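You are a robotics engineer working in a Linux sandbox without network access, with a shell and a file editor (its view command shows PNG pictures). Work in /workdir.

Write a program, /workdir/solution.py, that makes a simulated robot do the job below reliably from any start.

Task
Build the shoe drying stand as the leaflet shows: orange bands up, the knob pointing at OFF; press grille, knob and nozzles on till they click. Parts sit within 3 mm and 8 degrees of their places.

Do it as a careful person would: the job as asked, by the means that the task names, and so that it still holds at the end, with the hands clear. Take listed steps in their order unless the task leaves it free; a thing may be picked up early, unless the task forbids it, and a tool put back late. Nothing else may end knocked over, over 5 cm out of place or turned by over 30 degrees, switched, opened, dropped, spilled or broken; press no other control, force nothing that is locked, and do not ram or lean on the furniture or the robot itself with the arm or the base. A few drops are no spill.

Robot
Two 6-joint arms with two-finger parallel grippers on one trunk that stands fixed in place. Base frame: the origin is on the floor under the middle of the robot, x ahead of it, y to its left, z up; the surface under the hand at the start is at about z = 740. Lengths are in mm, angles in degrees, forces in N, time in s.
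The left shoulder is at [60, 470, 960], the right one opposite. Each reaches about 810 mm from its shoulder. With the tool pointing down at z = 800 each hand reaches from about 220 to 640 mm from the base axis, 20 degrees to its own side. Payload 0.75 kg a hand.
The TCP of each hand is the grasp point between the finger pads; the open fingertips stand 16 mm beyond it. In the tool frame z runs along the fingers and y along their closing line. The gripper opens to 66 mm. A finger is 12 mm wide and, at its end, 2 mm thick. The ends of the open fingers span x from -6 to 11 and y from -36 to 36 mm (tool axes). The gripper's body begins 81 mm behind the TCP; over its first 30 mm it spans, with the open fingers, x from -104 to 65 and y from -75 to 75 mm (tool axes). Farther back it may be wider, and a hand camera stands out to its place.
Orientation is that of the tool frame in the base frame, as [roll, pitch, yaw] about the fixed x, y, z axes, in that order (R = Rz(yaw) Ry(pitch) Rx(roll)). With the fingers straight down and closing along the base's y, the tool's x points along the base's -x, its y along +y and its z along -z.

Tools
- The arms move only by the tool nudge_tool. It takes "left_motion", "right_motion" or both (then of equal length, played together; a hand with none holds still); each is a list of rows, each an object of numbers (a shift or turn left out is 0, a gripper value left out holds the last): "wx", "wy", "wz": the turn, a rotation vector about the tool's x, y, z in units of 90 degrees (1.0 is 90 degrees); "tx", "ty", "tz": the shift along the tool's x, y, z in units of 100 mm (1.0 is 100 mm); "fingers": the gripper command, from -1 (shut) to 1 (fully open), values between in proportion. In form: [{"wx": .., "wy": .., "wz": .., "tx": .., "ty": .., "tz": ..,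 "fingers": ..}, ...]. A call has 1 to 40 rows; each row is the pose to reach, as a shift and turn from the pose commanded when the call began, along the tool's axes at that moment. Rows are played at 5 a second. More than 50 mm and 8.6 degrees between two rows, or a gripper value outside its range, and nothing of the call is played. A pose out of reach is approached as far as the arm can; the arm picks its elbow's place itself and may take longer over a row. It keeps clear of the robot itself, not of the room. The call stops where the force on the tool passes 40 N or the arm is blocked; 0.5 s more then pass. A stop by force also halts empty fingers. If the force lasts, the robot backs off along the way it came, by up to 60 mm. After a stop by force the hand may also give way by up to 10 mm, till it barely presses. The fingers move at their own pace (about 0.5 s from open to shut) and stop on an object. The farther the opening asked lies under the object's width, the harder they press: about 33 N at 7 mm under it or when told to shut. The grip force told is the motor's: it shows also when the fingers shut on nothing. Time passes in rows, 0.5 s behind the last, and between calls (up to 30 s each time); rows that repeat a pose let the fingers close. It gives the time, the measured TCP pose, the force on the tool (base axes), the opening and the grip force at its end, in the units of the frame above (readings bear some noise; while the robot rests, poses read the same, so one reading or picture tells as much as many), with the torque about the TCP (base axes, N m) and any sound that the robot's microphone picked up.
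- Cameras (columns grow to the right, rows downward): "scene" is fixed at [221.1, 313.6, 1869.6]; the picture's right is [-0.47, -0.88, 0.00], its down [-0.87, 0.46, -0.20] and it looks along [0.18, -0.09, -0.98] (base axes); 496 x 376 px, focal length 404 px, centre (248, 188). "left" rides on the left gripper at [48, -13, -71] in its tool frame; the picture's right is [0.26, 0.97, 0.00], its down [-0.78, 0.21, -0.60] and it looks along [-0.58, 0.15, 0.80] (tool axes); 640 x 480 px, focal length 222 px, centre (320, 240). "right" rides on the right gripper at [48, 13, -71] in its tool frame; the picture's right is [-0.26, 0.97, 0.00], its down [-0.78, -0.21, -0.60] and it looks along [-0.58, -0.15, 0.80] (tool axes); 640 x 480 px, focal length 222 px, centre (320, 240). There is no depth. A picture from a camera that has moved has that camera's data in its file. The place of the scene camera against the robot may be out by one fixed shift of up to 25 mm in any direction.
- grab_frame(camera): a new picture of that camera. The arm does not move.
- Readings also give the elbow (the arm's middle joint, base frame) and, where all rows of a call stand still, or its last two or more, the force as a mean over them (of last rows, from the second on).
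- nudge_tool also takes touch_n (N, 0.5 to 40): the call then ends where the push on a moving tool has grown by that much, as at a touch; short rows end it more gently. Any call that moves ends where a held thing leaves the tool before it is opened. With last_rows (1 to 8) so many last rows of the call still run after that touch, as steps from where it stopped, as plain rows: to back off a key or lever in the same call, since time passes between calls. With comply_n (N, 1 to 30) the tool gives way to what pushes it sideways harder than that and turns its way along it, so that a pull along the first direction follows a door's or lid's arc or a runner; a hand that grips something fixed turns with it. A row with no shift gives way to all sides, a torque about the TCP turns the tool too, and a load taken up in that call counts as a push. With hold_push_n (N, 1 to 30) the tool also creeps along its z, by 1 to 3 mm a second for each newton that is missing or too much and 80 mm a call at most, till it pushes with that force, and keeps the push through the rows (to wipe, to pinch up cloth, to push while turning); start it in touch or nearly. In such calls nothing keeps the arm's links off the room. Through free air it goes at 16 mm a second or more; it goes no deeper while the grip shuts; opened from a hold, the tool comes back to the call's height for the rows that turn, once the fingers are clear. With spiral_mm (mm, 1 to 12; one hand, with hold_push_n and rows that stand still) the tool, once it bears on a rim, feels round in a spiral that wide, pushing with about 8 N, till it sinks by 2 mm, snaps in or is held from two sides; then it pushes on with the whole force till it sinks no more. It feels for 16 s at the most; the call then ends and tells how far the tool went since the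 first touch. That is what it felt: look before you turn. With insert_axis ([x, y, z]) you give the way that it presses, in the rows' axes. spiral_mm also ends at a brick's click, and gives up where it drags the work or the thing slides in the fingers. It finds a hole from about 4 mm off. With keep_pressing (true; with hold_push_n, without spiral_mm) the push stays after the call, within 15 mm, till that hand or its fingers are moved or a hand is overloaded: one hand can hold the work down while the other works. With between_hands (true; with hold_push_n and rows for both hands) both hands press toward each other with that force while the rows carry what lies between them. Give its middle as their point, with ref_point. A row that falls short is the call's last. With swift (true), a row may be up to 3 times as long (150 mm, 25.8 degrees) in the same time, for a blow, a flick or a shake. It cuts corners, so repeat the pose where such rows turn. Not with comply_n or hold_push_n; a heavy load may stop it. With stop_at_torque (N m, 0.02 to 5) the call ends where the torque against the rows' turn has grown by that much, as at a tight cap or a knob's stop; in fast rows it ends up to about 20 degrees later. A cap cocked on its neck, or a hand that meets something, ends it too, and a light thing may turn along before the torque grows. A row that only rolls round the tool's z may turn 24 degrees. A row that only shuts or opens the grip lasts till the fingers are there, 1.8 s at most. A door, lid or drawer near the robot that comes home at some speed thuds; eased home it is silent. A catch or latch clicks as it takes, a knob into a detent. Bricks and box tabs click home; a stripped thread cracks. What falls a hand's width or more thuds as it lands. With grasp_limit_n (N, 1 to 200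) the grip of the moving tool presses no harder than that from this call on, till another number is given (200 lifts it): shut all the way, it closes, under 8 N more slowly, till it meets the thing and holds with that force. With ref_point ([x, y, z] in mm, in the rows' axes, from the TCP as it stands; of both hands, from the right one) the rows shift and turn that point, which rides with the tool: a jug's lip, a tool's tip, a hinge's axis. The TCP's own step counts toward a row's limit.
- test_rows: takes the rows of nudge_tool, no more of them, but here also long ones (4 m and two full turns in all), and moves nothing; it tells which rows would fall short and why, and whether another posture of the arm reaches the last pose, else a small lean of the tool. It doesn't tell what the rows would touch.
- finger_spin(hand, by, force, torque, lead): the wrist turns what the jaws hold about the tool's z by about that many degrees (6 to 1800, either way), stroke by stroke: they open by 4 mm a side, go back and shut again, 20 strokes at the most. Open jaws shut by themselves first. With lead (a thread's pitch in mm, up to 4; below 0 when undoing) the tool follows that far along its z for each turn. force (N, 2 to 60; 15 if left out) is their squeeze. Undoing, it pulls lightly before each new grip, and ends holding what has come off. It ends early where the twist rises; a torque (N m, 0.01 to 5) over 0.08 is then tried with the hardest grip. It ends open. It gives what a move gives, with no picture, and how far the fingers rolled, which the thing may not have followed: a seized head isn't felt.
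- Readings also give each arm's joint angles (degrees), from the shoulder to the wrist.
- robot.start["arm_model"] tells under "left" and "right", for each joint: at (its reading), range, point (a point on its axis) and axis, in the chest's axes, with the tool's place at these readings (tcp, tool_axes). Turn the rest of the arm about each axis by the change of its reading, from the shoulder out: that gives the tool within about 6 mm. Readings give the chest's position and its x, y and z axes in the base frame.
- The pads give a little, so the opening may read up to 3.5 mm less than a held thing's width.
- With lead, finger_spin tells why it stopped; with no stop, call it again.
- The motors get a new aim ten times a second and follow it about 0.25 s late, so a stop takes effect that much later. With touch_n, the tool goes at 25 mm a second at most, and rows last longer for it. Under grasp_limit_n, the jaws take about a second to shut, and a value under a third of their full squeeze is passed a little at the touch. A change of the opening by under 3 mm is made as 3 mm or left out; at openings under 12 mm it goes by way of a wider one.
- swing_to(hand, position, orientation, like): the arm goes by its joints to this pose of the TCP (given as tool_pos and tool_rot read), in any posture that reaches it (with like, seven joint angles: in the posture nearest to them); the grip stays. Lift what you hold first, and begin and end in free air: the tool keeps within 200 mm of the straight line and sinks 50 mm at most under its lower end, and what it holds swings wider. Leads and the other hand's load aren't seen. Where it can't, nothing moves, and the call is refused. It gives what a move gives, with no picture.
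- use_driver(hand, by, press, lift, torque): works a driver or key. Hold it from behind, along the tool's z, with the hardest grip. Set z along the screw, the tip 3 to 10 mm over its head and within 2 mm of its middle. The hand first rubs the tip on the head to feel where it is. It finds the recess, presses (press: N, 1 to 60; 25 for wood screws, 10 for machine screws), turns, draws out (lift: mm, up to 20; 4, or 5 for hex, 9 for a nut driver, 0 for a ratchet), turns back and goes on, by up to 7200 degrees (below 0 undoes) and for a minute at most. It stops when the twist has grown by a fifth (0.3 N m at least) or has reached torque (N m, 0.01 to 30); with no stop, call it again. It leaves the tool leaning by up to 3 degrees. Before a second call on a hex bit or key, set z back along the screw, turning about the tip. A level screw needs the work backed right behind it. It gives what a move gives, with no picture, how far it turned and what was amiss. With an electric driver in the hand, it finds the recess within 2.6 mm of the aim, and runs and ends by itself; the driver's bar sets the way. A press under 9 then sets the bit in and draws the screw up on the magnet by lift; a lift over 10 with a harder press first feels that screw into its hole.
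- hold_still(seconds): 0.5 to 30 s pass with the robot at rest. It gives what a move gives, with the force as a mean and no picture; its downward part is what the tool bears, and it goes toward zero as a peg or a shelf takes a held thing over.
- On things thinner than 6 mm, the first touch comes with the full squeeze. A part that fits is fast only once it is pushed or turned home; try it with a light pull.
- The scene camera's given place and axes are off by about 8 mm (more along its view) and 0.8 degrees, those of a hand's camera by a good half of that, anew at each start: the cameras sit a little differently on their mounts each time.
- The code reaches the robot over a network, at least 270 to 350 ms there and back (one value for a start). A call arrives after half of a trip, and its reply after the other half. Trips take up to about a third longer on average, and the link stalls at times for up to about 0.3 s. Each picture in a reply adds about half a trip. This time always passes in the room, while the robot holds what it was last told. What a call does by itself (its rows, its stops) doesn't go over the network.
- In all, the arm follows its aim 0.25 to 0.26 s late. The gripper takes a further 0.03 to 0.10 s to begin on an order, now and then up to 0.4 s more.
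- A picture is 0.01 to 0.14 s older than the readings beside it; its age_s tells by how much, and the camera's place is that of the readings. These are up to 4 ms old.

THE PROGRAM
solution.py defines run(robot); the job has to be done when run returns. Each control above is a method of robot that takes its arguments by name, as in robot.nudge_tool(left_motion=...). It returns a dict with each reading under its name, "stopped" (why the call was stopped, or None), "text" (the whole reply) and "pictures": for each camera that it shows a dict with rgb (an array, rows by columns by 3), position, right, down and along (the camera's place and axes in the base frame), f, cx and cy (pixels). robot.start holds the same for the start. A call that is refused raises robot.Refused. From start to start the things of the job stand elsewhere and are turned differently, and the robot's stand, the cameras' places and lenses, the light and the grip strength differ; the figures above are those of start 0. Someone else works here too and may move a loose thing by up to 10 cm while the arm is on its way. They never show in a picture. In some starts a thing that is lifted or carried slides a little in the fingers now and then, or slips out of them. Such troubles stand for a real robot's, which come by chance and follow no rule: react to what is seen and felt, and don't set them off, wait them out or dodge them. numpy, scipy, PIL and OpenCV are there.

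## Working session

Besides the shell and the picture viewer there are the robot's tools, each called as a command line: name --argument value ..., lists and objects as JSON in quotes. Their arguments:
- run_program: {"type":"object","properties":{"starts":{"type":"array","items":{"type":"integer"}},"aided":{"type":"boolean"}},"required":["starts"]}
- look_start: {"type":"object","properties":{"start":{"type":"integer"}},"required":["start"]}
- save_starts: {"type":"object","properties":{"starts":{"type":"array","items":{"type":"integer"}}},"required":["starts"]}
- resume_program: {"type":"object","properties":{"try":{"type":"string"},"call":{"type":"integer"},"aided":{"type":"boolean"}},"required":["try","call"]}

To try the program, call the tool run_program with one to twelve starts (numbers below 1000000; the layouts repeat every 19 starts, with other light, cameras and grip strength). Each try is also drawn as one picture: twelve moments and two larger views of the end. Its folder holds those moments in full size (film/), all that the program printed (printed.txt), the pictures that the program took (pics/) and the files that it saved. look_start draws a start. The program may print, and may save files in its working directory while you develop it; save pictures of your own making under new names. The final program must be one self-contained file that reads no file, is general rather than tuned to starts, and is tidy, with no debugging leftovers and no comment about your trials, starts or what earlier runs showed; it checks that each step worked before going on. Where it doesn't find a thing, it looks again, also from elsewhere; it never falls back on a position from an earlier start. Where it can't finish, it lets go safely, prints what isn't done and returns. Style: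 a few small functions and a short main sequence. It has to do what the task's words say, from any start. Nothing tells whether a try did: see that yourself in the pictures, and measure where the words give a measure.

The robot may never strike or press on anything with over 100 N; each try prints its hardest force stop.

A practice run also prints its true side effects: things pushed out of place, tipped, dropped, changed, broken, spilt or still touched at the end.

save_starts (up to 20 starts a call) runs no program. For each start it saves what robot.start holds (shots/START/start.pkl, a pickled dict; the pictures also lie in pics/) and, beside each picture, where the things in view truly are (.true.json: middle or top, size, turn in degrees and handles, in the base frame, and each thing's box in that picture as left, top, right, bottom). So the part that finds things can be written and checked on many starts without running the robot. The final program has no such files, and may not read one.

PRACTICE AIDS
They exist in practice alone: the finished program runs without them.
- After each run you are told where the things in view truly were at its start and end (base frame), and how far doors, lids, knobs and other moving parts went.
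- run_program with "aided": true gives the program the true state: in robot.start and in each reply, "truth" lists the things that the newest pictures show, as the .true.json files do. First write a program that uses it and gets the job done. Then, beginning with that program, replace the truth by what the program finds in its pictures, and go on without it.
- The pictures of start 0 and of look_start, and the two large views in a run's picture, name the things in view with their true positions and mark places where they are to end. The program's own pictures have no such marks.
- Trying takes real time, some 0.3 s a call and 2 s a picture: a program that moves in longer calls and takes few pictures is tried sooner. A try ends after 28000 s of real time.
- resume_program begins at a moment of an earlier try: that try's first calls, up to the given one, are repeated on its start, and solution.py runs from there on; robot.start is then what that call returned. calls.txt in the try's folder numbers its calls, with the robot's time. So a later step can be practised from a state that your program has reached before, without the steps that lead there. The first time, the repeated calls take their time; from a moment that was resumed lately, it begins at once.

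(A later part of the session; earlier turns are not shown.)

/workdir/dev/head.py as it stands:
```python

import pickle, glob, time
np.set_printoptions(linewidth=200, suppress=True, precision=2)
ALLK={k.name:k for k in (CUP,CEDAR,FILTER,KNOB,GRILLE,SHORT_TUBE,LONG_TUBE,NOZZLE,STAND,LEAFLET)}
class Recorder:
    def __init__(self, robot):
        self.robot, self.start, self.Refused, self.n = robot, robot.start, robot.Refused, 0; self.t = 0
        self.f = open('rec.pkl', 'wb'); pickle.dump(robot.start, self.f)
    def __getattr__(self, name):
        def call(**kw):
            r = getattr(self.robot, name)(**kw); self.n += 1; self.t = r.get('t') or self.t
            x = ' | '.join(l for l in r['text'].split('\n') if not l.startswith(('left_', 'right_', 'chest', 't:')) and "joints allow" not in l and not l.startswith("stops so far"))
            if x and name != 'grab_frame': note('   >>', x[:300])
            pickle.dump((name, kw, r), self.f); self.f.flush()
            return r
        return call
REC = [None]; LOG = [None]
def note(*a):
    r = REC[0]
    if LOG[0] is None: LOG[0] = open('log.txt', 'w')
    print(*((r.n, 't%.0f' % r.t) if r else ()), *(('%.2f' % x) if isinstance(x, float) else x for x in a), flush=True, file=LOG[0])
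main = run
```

View /tmp/a.png

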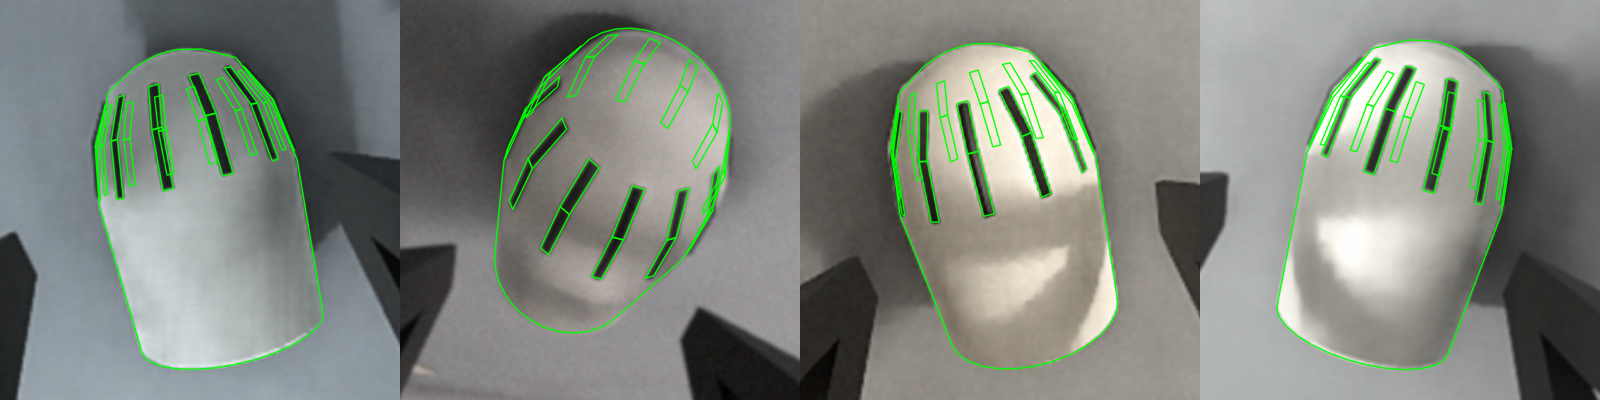

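```bash
cd /workdir && ls && wc -l src/*.py && cat mk.sh
```

```text
__pycache__
ba.py
ba2.py
ba3.py
build.py
cal0.pkl
cal15.pkl
dev
fr.py
fv.py
geom.pkl
gripview.py
keep_016.py
kin.py
km.py
km2.py
lib.py
mk.sh
mkworld.py
o1.txt
o2.txt
ortho.py
ov.py
pics
rep.py
rep2.py
runs
shots
solution.py
src
src_013
start0
survey_test.py
t1.py
t10.py
t11.py
t12.py
t13.py
t14.py
t15.py
t16.py
t17.py
t18.py
t19.py
t2.py
t20.py
t21.py
t22.py
t23.py
t24.py
t25.py
t26.py
t27.py
t28.py
t29.py
t3.py
t30.py
t31.py
t32.py
t4.py
t5.py
t6.py
t7.py
t8.py
t9.py
t_align.py
tools.py
truecal.pkl
v
worlds
  164 src/a_arm.py
  114 src/b_things.py
  177 src/c_views.py
  151 src/d_find.py
   85 src/e_reach.py
  133 src/f_hand.py
   81 src/g_plan.py
  106 src/h_bench.py
  257 src/i_work.py
 1268 total
cd /workdir; cat src/*.py dev/head.py "$1" > solution.py; python -m py_compile solution.py
```

```bash
cd /workdir && cat src/a_arm.py src/b_things.py
```

```text
"""Builds the shoe drying stand.

The arms first look the table over and calibrate themselves on what they see. Then each part is
picked, measured in the hand, led onto its seat, pressed home and checked in a new picture.
Lengths are in mm; poses are 4 x 4 matrices in the robot's base frame.
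"""
import math
from contextlib import suppress
from functools import cached_property, lru_cache, partial
from itertools import product
from typing import NamedTuple
from weakref import WeakSet

import cv2
import numpy as np
from scipy import ndimage
from scipy.optimize import linear_sum_assignment
from scipy.spatial import ConvexHull
from scipy.spatial.transform import Rotation

TABLE = 740.0
UP = np.array([0.0, 0.0, 1.0])


class Trouble(Exception):
    """A step did not work out."""


# ---------------------------------------------------------------- poses

def pose(place=(0, 0, 0), turn=(0, 0, 0)):
    """The pose at a place, turned by a rotation vector in degrees."""
    matrix = np.eye(4)
    matrix[:3, :3] = cv2.Rodrigues(np.radians(np.array(turn, float)))[0]
    matrix[:3, 3] = place
    return matrix


def spin(degrees):
    return pose(turn=(0, 0, degrees))


def inverse(matrix):
    return np.linalg.inv(matrix)


def carry(matrix, points):
    return points @ matrix[:3, :3].T + matrix[:3, 3]


def turn_of(matrix):
    return Rotation.from_matrix(matrix[:3, :3]).as_rotvec(degrees=True)


def shifted(matrix, shift):
    return pose(shift) @ matrix


def nudged(matrix, step):
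    """The pose turned about its own origin by step[:3] and shifted by step[3:], in base axes."""
    return pose(matrix[:3, 3] + step[3:], step[:3]) @ shifted(matrix, -matrix[:3, 3])


def twists(axes, origin):
    """The motions of turns about the axes through origin (per degree) and of shifts along them."""
    turns = np.radians(np.c_[axes.T, np.cross(origin, axes.T)])
    return np.r_[turns, np.c_[np.zeros((3, 3)), axes.T]]


def angle(first, second):
    return math.degrees(math.atan2(np.linalg.norm(np.cross(first, second)), first @ second))


def pointing(heading, lean, roll=0):
    """A tool that points down, but for a lean toward the heading."""
    return spin(heading) @ pose(turn=(0, 180 - lean, 0)) @ spin(roll)


# ---------------------------------------------------------------- arm model

JOINT_AXES = np.eye(3)[[2, 1, 1, 0, 1, 0]]
LINKS = np.array([[0, 0, 0], [60, 0, 300], [0, 0, 0], [300, 0, 0], [0, 0, 0], [200, 0, 0]], float)
UPPER_ARM, FOREARM, HAND = math.hypot(60, 300), 300.0, 200.0
ELBOW_ZERO = np.array([0, 0, -90, 0, 0, 0])
FLANGE = pose(turn=(0, 90, 0))


def chain(shoulder, joints):
    """The frame of each joint, and last the tool's pose."""
    frames = [shoulder]
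    for axis, link, degrees in zip(JOINT_AXES, LINKS, joints + ELBOW_ZERO):
        frames.append(frames[-1] @ pose(turn=axis * degrees) @ pose(link))
    return frames[:-1] + [frames[-1] @ FLANGE]


def solve_joints(shoulder, tools):
    """The joint angles that put the tool at each pose with the elbow up; nan where it is out of reach."""
    local = inverse(shoulder) @ tools
    x, y, z = np.moveaxis(local[..., :3, 3] - HAND * local[..., :3, 2], -1, 0)
    span = np.sqrt(x * x + y * y + z * z)
    span = np.where((span > 100) & (span < UPPER_ARM + FOREARM), span, np.nan)
    rise, heading = np.arcsin(z / span), np.arctan2(y, x)
    upper = rise + np.arccos((UPPER_ARM ** 2 + span ** 2 - FOREARM ** 2) / (2 * UPPER_ARM * span))
    fore = np.arccos((FOREARM ** 2 + span ** 2 - UPPER_ARM ** 2) / (2 * FOREARM * span)) - rise
    along = np.stack([np.cos(heading) * np.cos(fore), np.sin(heading) * np.cos(fore), -np.sin(fore)], -1)
    across = np.stack([-np.sin(heading), np.cos(heading), 0 * heading], -1)
    wrist = np.stack([along, across, np.cross(along, across)], -2) @ local[..., :3, :3] @ FLANGE[:3, :3].T
    lift = np.pi / 2 - upper - math.atan2(60, 300)
    return np.degrees(np.stack([heading, lift, fore + np.pi / 2 - lift, np.arctan2(wrist[..., 1, 0], -wrist[..., 2, 0]),
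                                np.arccos(np.clip(wrist[..., 0, 0], -1, 1)),
                                np.arctan2(wrist[..., 0, 1], wrist[..., 0, 2])], -1))


def tool_reading(reply, side):
    turn = Rotation.from_euler("xyz", reply[side + "_tool_rot"], degrees=True)
    return pose(reply[side + "_tool_pos"], turn.as_rotvec(degrees=True))


def camera_reading(picture):
    axes = np.array([picture["right"], picture["down"], picture["along"]], float).T
    return pose(picture["position"], Rotation.from_matrix(axes).as_rotvec(degrees=True))


class ArmModel:
    """Where an arm truly is. Its errors, in its joints, its mount and its camera, are fitted to the pictures."""
    spread = np.array([1, 1, 1, 4, 4, 4, 0.4, 0.4, 0.1, 5, 5, 1, 0.4, 0.4, 0.4, 5, 5, 5])

    def __init__(self, start, side):
        self.shoulder = pose(np.add(start["chest position"], start["arm_model"][side]["point"][1]))
        self.bracket = inverse(tool_reading(start, side)) @ camera_reading(start["pictures"][side])
        self.error, self.views = np.zeros(len(self.spread)), WeakSet()

    def correct(self, step):
        self.error = self.error + step
        for view in self.views:
            view.refresh()

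    @property
    def mount(self):
        return nudged(self.shoulder, self.error[6:12])

    @property
    def lens(self):
        """The camera's true pose in the tool frame."""
        return nudged(self.bracket, self.error[12:])

    def frames(self, joints):
        return chain(self.mount, joints + self.error[:6])

    def joints_for(self, tools):
        """The joint readings at which the tool truly has these poses."""
        return solve_joints(self.mount, tools) - self.error[:6]

    def frames_at(self, reading):
        return self.frames(solve_joints(self.shoulder, reading @ inverse(self.bracket)))

    def camera(self, reading):
        return self.frames_at(reading)[-1] @ self.lens

    def motions(self, reading):
        *frames, tool = self.frames_at(reading)
        axes = np.array([frame[:3, :3] @ axis for frame, axis in zip(frames, JOINT_AXES)])
        joints = np.radians(np.c_[axes, np.cross([frame[:3, 3] for frame in frames], axes)])
        return np.r_[joints, twists(np.eye(3), self.mount[:3, 3]), twists(tool[:3, :3], (tool @ self.lens)[:3, 3])]

# ---------------------------------------------------------------- things

# The edge of a patch is where this mix of red, green and blue drops.
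CONTRAST = {"blue": (-1, 0, 1), "not blue": (1, 0, -1), "orange": (1, 0, -1), "yellow": (0.5, 0.5, -1),
            "red": (1, -1, 0), "not red": (0, 0.5, 0.5), "white": (0.6, 0.5, -0.1), "dark": (-0.3, -0.4, -0.3)}


def lathe(profile, middle=(0, 0), corners=32):
    """Points on the rings of a turned shape; the profile holds (radius, height) pairs."""
    around = np.linspace(0, 2 * np.pi, corners, endpoint=False)
    return np.array([(middle[0] + r * math.cos(a), middle[1] + r * math.sin(a), z)
                     for r, z in profile for a in around])


def block(*sections):
    """Points on the edges of a shape with oblong sections (x from, x to, y from, y to, z)."""
    return np.array([point for x0, x1, y0, y1, z in sections for t in np.linspace(0, 1, 2 + int((x1 - x0) / 40))
                     for point in ((x0 + t * (x1 - x0), y0, z), (x0 + t * (x1 - x0), y1, z))], float)


def faces(points):
    return np.unique(ConvexHull(points).equations.round(3), axis=0)


class Kind:
    """A shape: convex patches of one colour each, and the convex solids that it fills."""

    def __init__(self, name, patches, solids, opaque=True):
        self.name, self.patches, self.opaque, self.colour = name, patches, opaque, patches[0][1]
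        self.solids = [faces(points) for points in solids]
        self.corners = np.concatenate(solids)
        self.radius = np.hypot(*self.corners[:, :2].T).max()
        self.height = self.corners[:, 2].max()
        self.middle = np.array([0, 0, self.height / 2])
        self.size = np.linalg.norm(self.corners - self.middle, axis=1).max()


def turned(name, colour, profile, *details, opaque=True):
    return Kind(name, [(lathe(profile), colour), *details], [lathe(profile, corners=16)], opaque)


def tube(name, height):
    band, bore = lathe([(16.3, height - 24.5), (16.3, height - 17)]), lathe([(12.8, height)])
    return turned(name, "dark", [(15.6, 0), (15.6, height)], (band, "orange"), (bore, "dark"))


FILTER = turned("filter", "yellow", [(17, 0), (18, 1), (18, 18), (17, 19)])
GRILLE = turned("grille", "dark", [(26, 0), (26, 22.3), (24.5, 23.8)])
KNOB = turned("knob", "red", [(13.6, 0), (13, 17.5), (12, 18.5)], (block((1.5, 13.5, -1.4, 1.4, 18.7)), "not red"))
CUP = turned("drip cup", "blue", [(24.5, 0), (28.2, 15)], (lathe([(13, 2)]), "not blue"), opaque=False)
SHORT_TUBE, LONG_TUBE = tube("short tube", 85), tube("long tube", 130)
CEDAR = turned("cedar insert", "orange", [(10.5, 0), (11.9, 1.5), (11.9, 28.5), (10.5, 30)])
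NOZZLE = turned("nozzle", "white", [(20.4, 0), (20.6, 34), (18, 44), (14.1, 52), (6.5, 57), (3, 58)],
                (lathe([(16.5, 0)]), "dark"))

DECK, SPIGOT_TOP = 45.5, 75.8
SPIGOTS, WELL, SHAFT = [(x, 32) for x in (-132, -44, 44, 132)], (-88, -40), (88, -40)
BOX = block((-162, 162, -67, 67, 0), (-170, 170, -75, 75, 8), (-170, 170, -75, 75, 41), (-165, 165, -70, 70, DECK))
POSTS = [lathe([(12.3, DECK), (12.3, 73), (11, SPIGOT_TOP)], middle, 20) for middle in SPIGOTS]
POSTS.append(lathe([(3, DECK), (3, 57.3), (2.3, 58)], SHAFT, 12))
STAND = Kind("base", [(BOX, "white"), (lathe([(18.4, 54)], WELL), "dark"), *((post, "dark") for post in POSTS)],
             [BOX, *POSTS, lathe([(22.3, DECK), (22.3, 54)], WELL, 12)])
EASEL = block((-210, 210, 0, 190, 0), (-210, 210, 74, 170, 129), (-210, 210, 148, 150, 258))
PLATFORM = [block((-100, 185, -640, 640, -100), (-100, 185, -640, 640, 120)),
            *(lathe([(90, 0), (90, 250)], (60, y), 8) for y in (-470, 470))]
ROBOT = Kind("robot", [(PLATFORM[0], "dark")], PLATFORM, opaque=False)
LEAFLET = Kind("leaflet", [(EASEL, "white")], [EASEL])


class Thing:
    def __init__(self, kind, where):
        self.kind = kind
        self.put(where)

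    def put(self, where, spread=(0, 0, 20, 20, 20, 0), anchor=None):
        """Sets the pose, and how far a fit may turn and shift it about the anchor."""
        self.anchor = pose(carry(where, self.kind.middle)) if anchor is None else anchor
        self.local = inverse(self.anchor) @ where
        self.pose, self.spread, self.error = where, np.maximum(spread, 1e-3), np.zeros(6)

    def correct(self, step):
        self.error = self.error + step
        self.pose = self.anchor @ pose(self.error[3:], self.error[:3]) @ self.local

    def motions(self):
        return twists(self.anchor[:3, :3], carry(self.anchor, self.error[3:]))

    @property
    def middle(self):
        return carry(self.pose, self.kind.middle)

    @property
    def any_shade(self):
        """Whether what lies behind it may be lighter as well as darker: off the table, or on a nozzle's shady side."""
        return self.kind is NOZZLE or self.pose[2, 3] > TABLE + 35

    def distance(self, points):
        """How far the points lie outside the thing, at the least."""
        local = (points - self.pose[:3, 3]) @ self.pose[:3, :3]
        return np.min([(local @ solid[:, :3].T + solid[:, 3]).max(-1) for solid in self.kind.solids], axis=0)

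    def hides(self, points, eye):
        """Whether the thing lies between each point and the eye."""
        rays, hidden = eye - points, np.zeros(len(points), bool)
        near = np.linalg.norm(np.cross(rays, self.middle - eye), axis=1) < self.kind.size * np.linalg.norm(rays, axis=1)
        if self.kind.opaque and near.any():
            starts, rays = (points[near] - self.pose[:3, 3]) @ self.pose[:3, :3], rays[near] @ self.pose[:3, :3]
            for solid in self.kind.solids:
                rates = rays @ solid[:, :3].T + 1e-9
                crossings = -(starts @ solid[:, :3].T + solid[:, 3] + 0.6) / rates
                enters = np.where(rates < 0, crossings, 0).max(1, initial=0)
                hidden[near] |= enters < np.where(rates > 0, crossings, 1).min(1, initial=1)
        return hidden
```

```bash
cd /workdir && cat src/c_views.py src/d_find.py
```

```text
# ---------------------------------------------------------------- pictures

FINGER = ((-5, 10, 0, 2, 16), (-11, 16, 0, 8, 0), (-17, 23, 0, 15, -20), (-25, 31, 0, 23, -50), (-22, 22, 0, 30, -72))


def fingers(gap):
    """The corners of the two fingers in the tool frame."""
    finger = block(*FINGER) + (0, gap / 2, 0)
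    return finger, finger * (1, -1, 1)


class View:
    """A hand's picture, with the true pose of its camera as the arm's model gives it."""

    def __init__(self, picture, model, gap):
        self.model, self.gap, self.reading = model, gap, camera_reading(picture)
        self.rgb = cv2.GaussianBlur(np.array(picture["rgb"], np.float32), (0, 0), 0.6)
        self.focal, self.centre = picture["f"], np.array([picture["cx"], picture["cy"]]) - 0.5
        self.refresh()
        model.views.add(self)

    def refresh(self):
        self.camera = self.model.camera(self.reading)
        self.eye = self.camera[:3, 3]
        clear = np.ones(self.rgb.shape[:2], np.uint8)
        for finger in fingers(self.gap):
            pixels, depth = self.project(carry(self.camera @ inverse(self.model.lens), finger))
            cv2.fillConvexPoly(clear, cv2.convexHull(pixels[depth > 3].astype(np.int32)), 0)
        self.clear = cv2.erode(clear, np.ones((9, 9)))

    def project(self, points):
        """The pixels and depths of points."""
        local = (points - self.eye) @ self.camera[:3, :3]
        return local[..., :2] / np.maximum(local[..., 2:], 1) * self.focal + self.centre, local[..., 2]

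    def ground(self, pixel, height):
        """The point at this height over the table that a pixel shows."""
        ray = self.camera[:3, :3] @ np.append((pixel - self.centre) / self.focal, 1)
        return self.eye + ray * (TABLE + height - self.eye[2]) / min(ray[2], -1e-6)

    def shows(self, points):
        pixels, depth = self.project(points)
        return (sample(self.clear, pixels, cv2.INTER_NEAREST) > 0) & (depth > 20)

    @cached_property
    def colours(self):
        """For each colour, the mask of its pixels; white and dark are judged against the table's grey."""
        pixels = self.project(grid((300, 700), (-200, 600), 20, 0))[0]
        hue, saturation, value = cv2.split(cv2.cvtColor(self.rgb, cv2.COLOR_RGB2HSV))
        plain = sample(self.clear * (saturation < 0.3), pixels, cv2.INTER_NEAREST) > 0
        grey = np.percentile(sample(value, pixels)[plain], 45) if plain.sum() > 20 else 130
        vivid, lightness = (saturation > 0.48) & (value > 30), np.log((value + 1) / grey)
        masks = {"blue": vivid & (abs(hue - 215) < 22), "orange": vivid & (abs(hue - 22) < 10),
                 "yellow": vivid & (abs(hue - 50) < 12), "red": vivid & (abs(hue - 183) > 171),
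                 "white": np.clip(0.3 + lightness, 0, 1) * (saturation < 0.3), "dark": np.clip(-0.8 * lightness, 0, 1) * ~vivid}
        return {colour: np.uint8(255 * mask * self.clear) for colour, mask in masks.items()}


def sample(image, pixels, method=cv2.INTER_LINEAR):
    values = cv2.remap(image, np.atleast_3d(pixels[None] if pixels.ndim < 3 else pixels).astype(np.float32), None, method)
    return values[0] if pixels.ndim < 3 else values


def grid(xs, ys, step, height):
    x, y = np.meshgrid(np.arange(*xs, step), np.arange(*ys, step), indexing="ij")
    return np.dstack([x, y, np.full(x.shape, TABLE + height)])


class Sighting(NamedTuple):
    """Points of a thing, in its own frame, that a view shows at pixels; only the part along the normals counts."""
    view: View
    thing: Thing
    points: np.ndarray
    normals: np.ndarray
    pixels: np.ndarray

    def misses(self):
        return ((self.view.project(carry(self.thing.pose, self.points))[0] - self.pixels) * self.normals).sum(1)


def outline(view, where, patch):
    """Points along the outline of a convex patch, with its outward normals in the picture."""
    pixels, depth = view.project(carry(where, patch))
    patch, pixels = patch[depth > 15], pixels[depth > 15]
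    if len(patch) < 4:
        return np.zeros((0, 3)), np.zeros((0, 2))
    first = cv2.convexHull(pixels.astype(np.float32), returnPoints=False)[:, 0]
    second = np.roll(first, -1)
    sides = pixels[second] - pixels[first]
    lengths = np.linalg.norm(sides, axis=1) + 1e-6
    ends = np.cumsum(np.clip(lengths, 1, 100))
    count = np.arange(1.5, ends[-1], 3)
    side = np.searchsorted(ends, count)
    share = ((ends[side] - count) / np.clip(lengths[side], 1, 100))[:, None]
    return patch[first[side]] * share + patch[second[side]] * (1 - share), (sides[:, ::-1] * (1, -1) / lengths[:, None])[side]


def edges(view, thing, others):
    """The thing's edges that the view should show: points, normals and colour mixes; None if there are none."""
    pixel, depth = view.project(thing.middle)
    if depth < -thing.kind.size or (abs(pixel - view.centre) - view.centre).max() * depth > 2 * view.focal * thing.kind.size:
        return None
    outlines = [outline(view, thing.pose, patch) for patch, _ in thing.kind.patches]
    points, normals = map(np.concatenate, zip(*outlines))
    if len(points) < 5:
        return None
    mixes = np.repeat([CONTRAST[colour] for _, colour in thing.kind.patches], [len(o[0]) for o in outlines], axis=0)
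    world = carry(thing.pose, points)
    seen = view.shows(world)
    for other in {thing, *others}:
        seen[seen] = ~other.hides(world[seen], view.eye)
    return (points[seen], normals[seen], mixes[seen]) if seen.sum() >= 5 else None


def sight(view, thing, reach, others):
    """Looks for the thing's edges within reach pixels of where they should be."""
    if not (expected := edges(view, thing, others)):
        return None
    points, normals, mixes = expected
    pixels, steps = view.project(carry(thing.pose, points))[0], np.arange(-reach - 1.5, reach + 1.6, 0.5)
    lines = pixels[:, None] + normals[:, None] * steps[:, None]
    levels = np.einsum("ijk,ik->ij", sample(view.rgb, lines), mixes)
    drops = (levels[:, :-4] - levels[:, 4:]) * sample(view.clear, lines, cv2.INTER_NEAREST).min(1, keepdims=True)
    drops, steps = abs(drops) if thing.any_shade else drops, steps[3:-3]
    best = np.argmax(drops[:, 1:-1] * np.exp(-0.5 * (steps / reach) ** 2), axis=1)
    before, drop, after = (drops[np.arange(len(best)), best + i] for i in range(3))
    offsets = steps[best] + 0.25 * (before - after) / np.minimum(before - 2 * drop + after, -1e-6)
    found = (drop > 8) & (drop >= before) & (drop >= after)
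    return Sighting(view, thing, points[found], normals[found], (pixels + normals * offsets[:, None])[found])


def support(views, thing, others=(), shifts=np.zeros(3), span=1.2):
    """How well the views bear out the thing's edges, up to 1; with several shifts, for each of them."""
    shifts, total, count = np.reshape(shifts, (-1, 1, 3)), 0, 20
    for view in views:
        if expected := edges(view, thing, others):
            points, normals, mixes = (part[::1 if len(shifts) == 1 else 1 + len(part) // 30] for part in expected)
            pixels = view.project(carry(thing.pose, points) + shifts)[0]
            across, along = (((sample(view.rgb, pixels - span * way) - sample(view.rgb, pixels + span * way)) * mixes).sum(2)
                             for way in (normals, normals[:, ::-1] * (1, -1)))
            drops = abs(across) - abs(along) if thing.any_shade else across
            total = total + (np.clip(drops / 20, -1, 1) * sample(view.clear, pixels, cv2.INTER_NEAREST)).sum(1)
            count += len(points)
    return (total / count + np.zeros(len(shifts))).squeeze()[()]


def adjust(sightings, free, tolerance):
    """One step that brings the free things and models into line with the sightings."""
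    ends = np.cumsum([len(item.error) for item in free])
    columns = {item: np.arange(end - len(item.error), end) for item, end in zip(free, ends)}
    prior = np.concatenate([item.spread for item in free]) ** -2.0
    system, pull = np.diag(prior), prior * np.concatenate([item.error for item in free])
    arm_motions = {view: view.model.motions(view.reading) for view in {s.view for s in sightings} if view.model in columns}
    for seen in sightings:
        view, misses, world = seen.view, seen.misses(), carry(seen.thing.pose, seen.points)
        pixels, depth = view.project(world)
        outward = -((pixels - view.centre) * seen.normals).sum(1)
        slopes = np.c_[seen.normals * view.focal, outward] @ view.camera[:3, :3].T / np.maximum(depth, 15)[:, None]
        movers = [(columns[seen.thing], seen.thing.motions())] if seen.thing in columns else []
        movers += [(columns[view.model], -arm_motions[view])] if view in arm_motions else []
        index, motions = map(np.concatenate, zip(*movers))
        rows = np.c_[np.cross(world, slopes), slopes] @ motions.T
        weights = 1 / (tolerance ** 2 + misses ** 2) / math.sqrt(1 + len(misses) / 4)
        system[np.ix_(index, index)] += rows.T @ (rows * weights[:, None])
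        pull[index] += rows.T @ (weights * misses)
    step = -np.linalg.solve(system, pull)
    for item in free:
        item.correct(step[columns[item]])


def fit(views, things, reaches, others=(), models=()):
    """Fits the things, and the models if any, to the edges in the views."""
    for reach in reaches:
        sightings = [s for view in views for thing in things if (s := sight(view, thing, reach, others))]
        for _ in range(2):
            adjust(sightings, [*things, *models], reach / 4)

# ---------------------------------------------------------------- finding things

AREA = (200, 900), (-480, 920)
CELL = 4
FOUND = 0.38  # the least support of a part that counts as found
COLOURED = {CUP: 4, CEDAR: 4, FILTER: 1, KNOB: 1}


def blobs(view, kind):
    """The middles of the spots that have the colour and the size of this part."""
    for contour in cv2.findContours(view.colours[kind.colour], cv2.RETR_EXTERNAL, cv2.CHAIN_APPROX_SIMPLE)[0]:
        moments = cv2.moments(cv2.convexHull(contour))
        if moments["m00"] > 20:
            pixel = np.array([moments["m10"], moments["m01"]]) / moments["m00"]
            place = view.ground(pixel, kind.height / 2)
            whole = view.project(kind.corners - kind.middle + place)[0]
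            share = moments["m00"] / (cv2.contourArea(cv2.convexHull(whole.astype(np.float32))) + 1)
            if 0.55 < share < 1.9 and angle(view.eye - place, UP) < 62:
                yield pixel


def align(views):
    """Calibrates the arms roughly, so that the coloured parts fall on the same places from all views."""
    spots = {kind: [(view, pixel) for view in views for pixel in blobs(view, kind)] for kind in COLOURED}
    for radius in (70, 55, 45, 35, 25, 18, 12):
        sightings = []
        for kind, left in spots.items():
            while len(left) > 1:
                places = np.array([view.ground(pixel, kind.height / 2) for view, pixel in left])
                apart = np.linalg.norm(places[:, None] - places, axis=2)
                densest = np.exp(-2 * (apart / radius) ** 2).sum(1).argmax()
                mark, group = Thing(kind, pose(places[densest] - kind.middle)), apart[densest] < radius
                nearest = {left[i][0]: left[i][1] for i in np.argsort(-apart[densest]) if group[i]}
                sightings += [Sighting(view, mark, np.tile(kind.middle, (2, 1)), np.eye(2), pixel)
                              for view, pixel in nearest.items() if len(nearest) > 1]
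                left = [spot for spot, taken in zip(left, group) if not taken]
        for _ in range(2):
            adjust(sightings, list({s.thing for s in sightings} | {view.model for view in views}), radius / 8)


def votes(views, colour, height):
    """Maps of the table: how much the views show the colour at this height, and how much they see there."""
    points = grid(*AREA, CELL, height)
    shown, seen = np.zeros((2, *points.shape[:2]), np.float32)
    for view in views:
        pixels, depth = view.project(points)
        steep = (view.eye[2] - TABLE - height) / np.linalg.norm(points - view.eye, axis=2)
        weight = sample(view.clear, pixels) * (depth > 20) * np.clip(steep - 0.25, 0, 0.5)
        shown += weight * sample(view.colours[colour], pixels) / 255
        seen += weight
    return shown, seen


def summits(scores, width):
    """The indices of the local maxima, the highest first."""
    return sorted(map(tuple, np.argwhere(scores == ndimage.maximum_filter(scores, width))), key=lambda index: -scores[index])


def peaks(maps, inside, around, count):
    """The places where the colour stands out most in a window against its surroundings, with the contrast."""
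    means = []
    for window in (inside, around):
        shown, seen = (cv2.filter2D(image, -1, np.float32(window / window.sum())) for image in maps)
        means.append((shown + 0.01 * (means or [0])[0]) / (seen + 0.01))
    contrast = (means[0] - means[1]) * maps[1] / (maps[1] + 0.3)
    return [(contrast[cell], np.append(np.multiply(cell, CELL) + np.array(AREA)[:, 0], TABLE))
            for cell in summits(contrast, 7)[:count] if contrast[cell] > 0.02]


def window(reach):
    """The offsets of the cells round a place."""
    side = np.arange(-(reach // CELL), reach // CELL + 1) * CELL
    return np.dstack(np.meshgrid(side, side, [0], indexing="ij"))


def nearest(views, point, count):
    return sorted((view for view in views if view.shows(point[None])[0]), key=lambda view: math.dist(view.eye, point))[:count]


def find_stand(views):
    maps, guesses = votes(views, "white", DECK - 10), []
    for yaw in range(0, 180, 4):
        outside = (abs(carry(spin(-yaw), window(210)))[..., :2] - (170, 75)).max(2)
        guesses += [(contrast, yaw, place) for contrast, place in peaks(maps, outside < 0, abs(outside - 12) < 12, 1)]
    _, yaw, place = max(guesses, key=lambda guess: guess[0])
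    stands = [Thing(STAND, pose(place, (0, 0, yaw + half))) for half in (0, 180)]
    for stand in stands:
        fit(views, [stand], (10, 7, 5, 3))
    return max(stands, key=lambda stand: support(views, stand, span=2))


def find_leaflet(views, stand):
    """Finds the lower edge of the leaflet, which faces the robot from behind the base."""
    (shown, seen), guesses = votes(views, "white", 2), []
    for yaw in range(-110, -69, 2):
        x, y, _ = carry(spin(-yaw), window(240)).transpose(2, 0, 1)
        inside = (abs(x) < 210) & (abs(y - 8) < 8)
        found = peaks((shown, seen), inside, (abs(x) < 235) & (abs(y) < 16) & ~inside, 6)
        guesses += [(contrast, yaw, place) for contrast, place in found if place[0] > stand.middle[0] + 60]
    _, yaw, place = max(guesses, key=lambda guess: guess[0])
    return Thing(LEAFLET, pose(place, (0, 0, yaw)))


def resting(kind, way):
    """The pose of a part that rests on the origin in this way."""
    height = kind.radius if way == "lying" else kind.height / 2
    return pose((0, 0, height), (0, {"upright": 0, "lying": 90, "upside down": 180}[way], 0)) @ pose(-kind.middle)


def settle(views, kind, guesses, known, reach=20):
    """The thing, shifted by up to reach from one of the guessed poses, that the views bear out best."""
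    shifts = window(reach)
    scores = np.array([support(views, Thing(kind, guess), known, shifts, 2).reshape(shifts.shape[:2]) for guess in guesses])
    things = [Thing(kind, shifted(guesses[i], shifts[x, y])) for i, x, y in summits(scores, 3)[:4]]
    for thing in things:
        fit(views, [thing], (4, 3, 2), known)
    return max(((support(views, thing, known), thing) for thing in things), key=lambda pair: pair[0])


def candidates(views, kind, way, known, floor=0, count=40):
    """Parts of this kind that the views may show on the table, or on a higher floor, each with its support."""
    rest = shifted(resting(kind, way), UP * floor)
    apart, middle = np.linalg.norm(window(kind.radius + 20), axis=2), carry(rest, kind.middle)
    maps = np.mean([votes(views, kind.colour, floor + share * (middle[2] - floor)) for share in (0.5, 1, 1.7)], axis=0)
    for _, place in peaks(maps, apart <= kind.radius, abs(apart - kind.radius - 12) < 8, count):
        near = nearest(views, place + middle, 5)
        borne = floor == 0 or any(thing.distance(place + UP * (floor - 10)) < 0 for thing in known)
        if near and borne and all(thing.distance(place + middle) > 5 for thing in known):
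            yaws = range(0, 360, 24) if way == "lying" or kind is KNOB else [0]
            yield settle(near, kind, [pose(place, (0, 0, yaw)) @ rest for yaw in yaws], known)


def choose_best(found, count, known):
    """Up to count of the candidates that are well borne out and have room beside the known things."""
    chosen = []
    for score, part in sorted(found, key=lambda pair: -pair[0]):
        room = min(thing.distance(part.middle) for thing in known + chosen)
        if score > FOUND and len(chosen) < count and room > 0.8 * min(part.kind.radius, part.kind.height / 2):
            chosen.append(part)
    return chosen


def calibrate(views):
    """Calibrates the arms on the base and on the coloured parts, and gives the base."""
    align(views)
    marks = [find_stand(views)]
    for kind, count in COLOURED.items():
        marks += choose_best(candidates(views, kind, "upright", marks, count=count + 3), count, marks)
    fit(views, marks, (8, 6, 4, 3, 2, 2), marks, list({view.model for view in views}))
    return marks[0]
```

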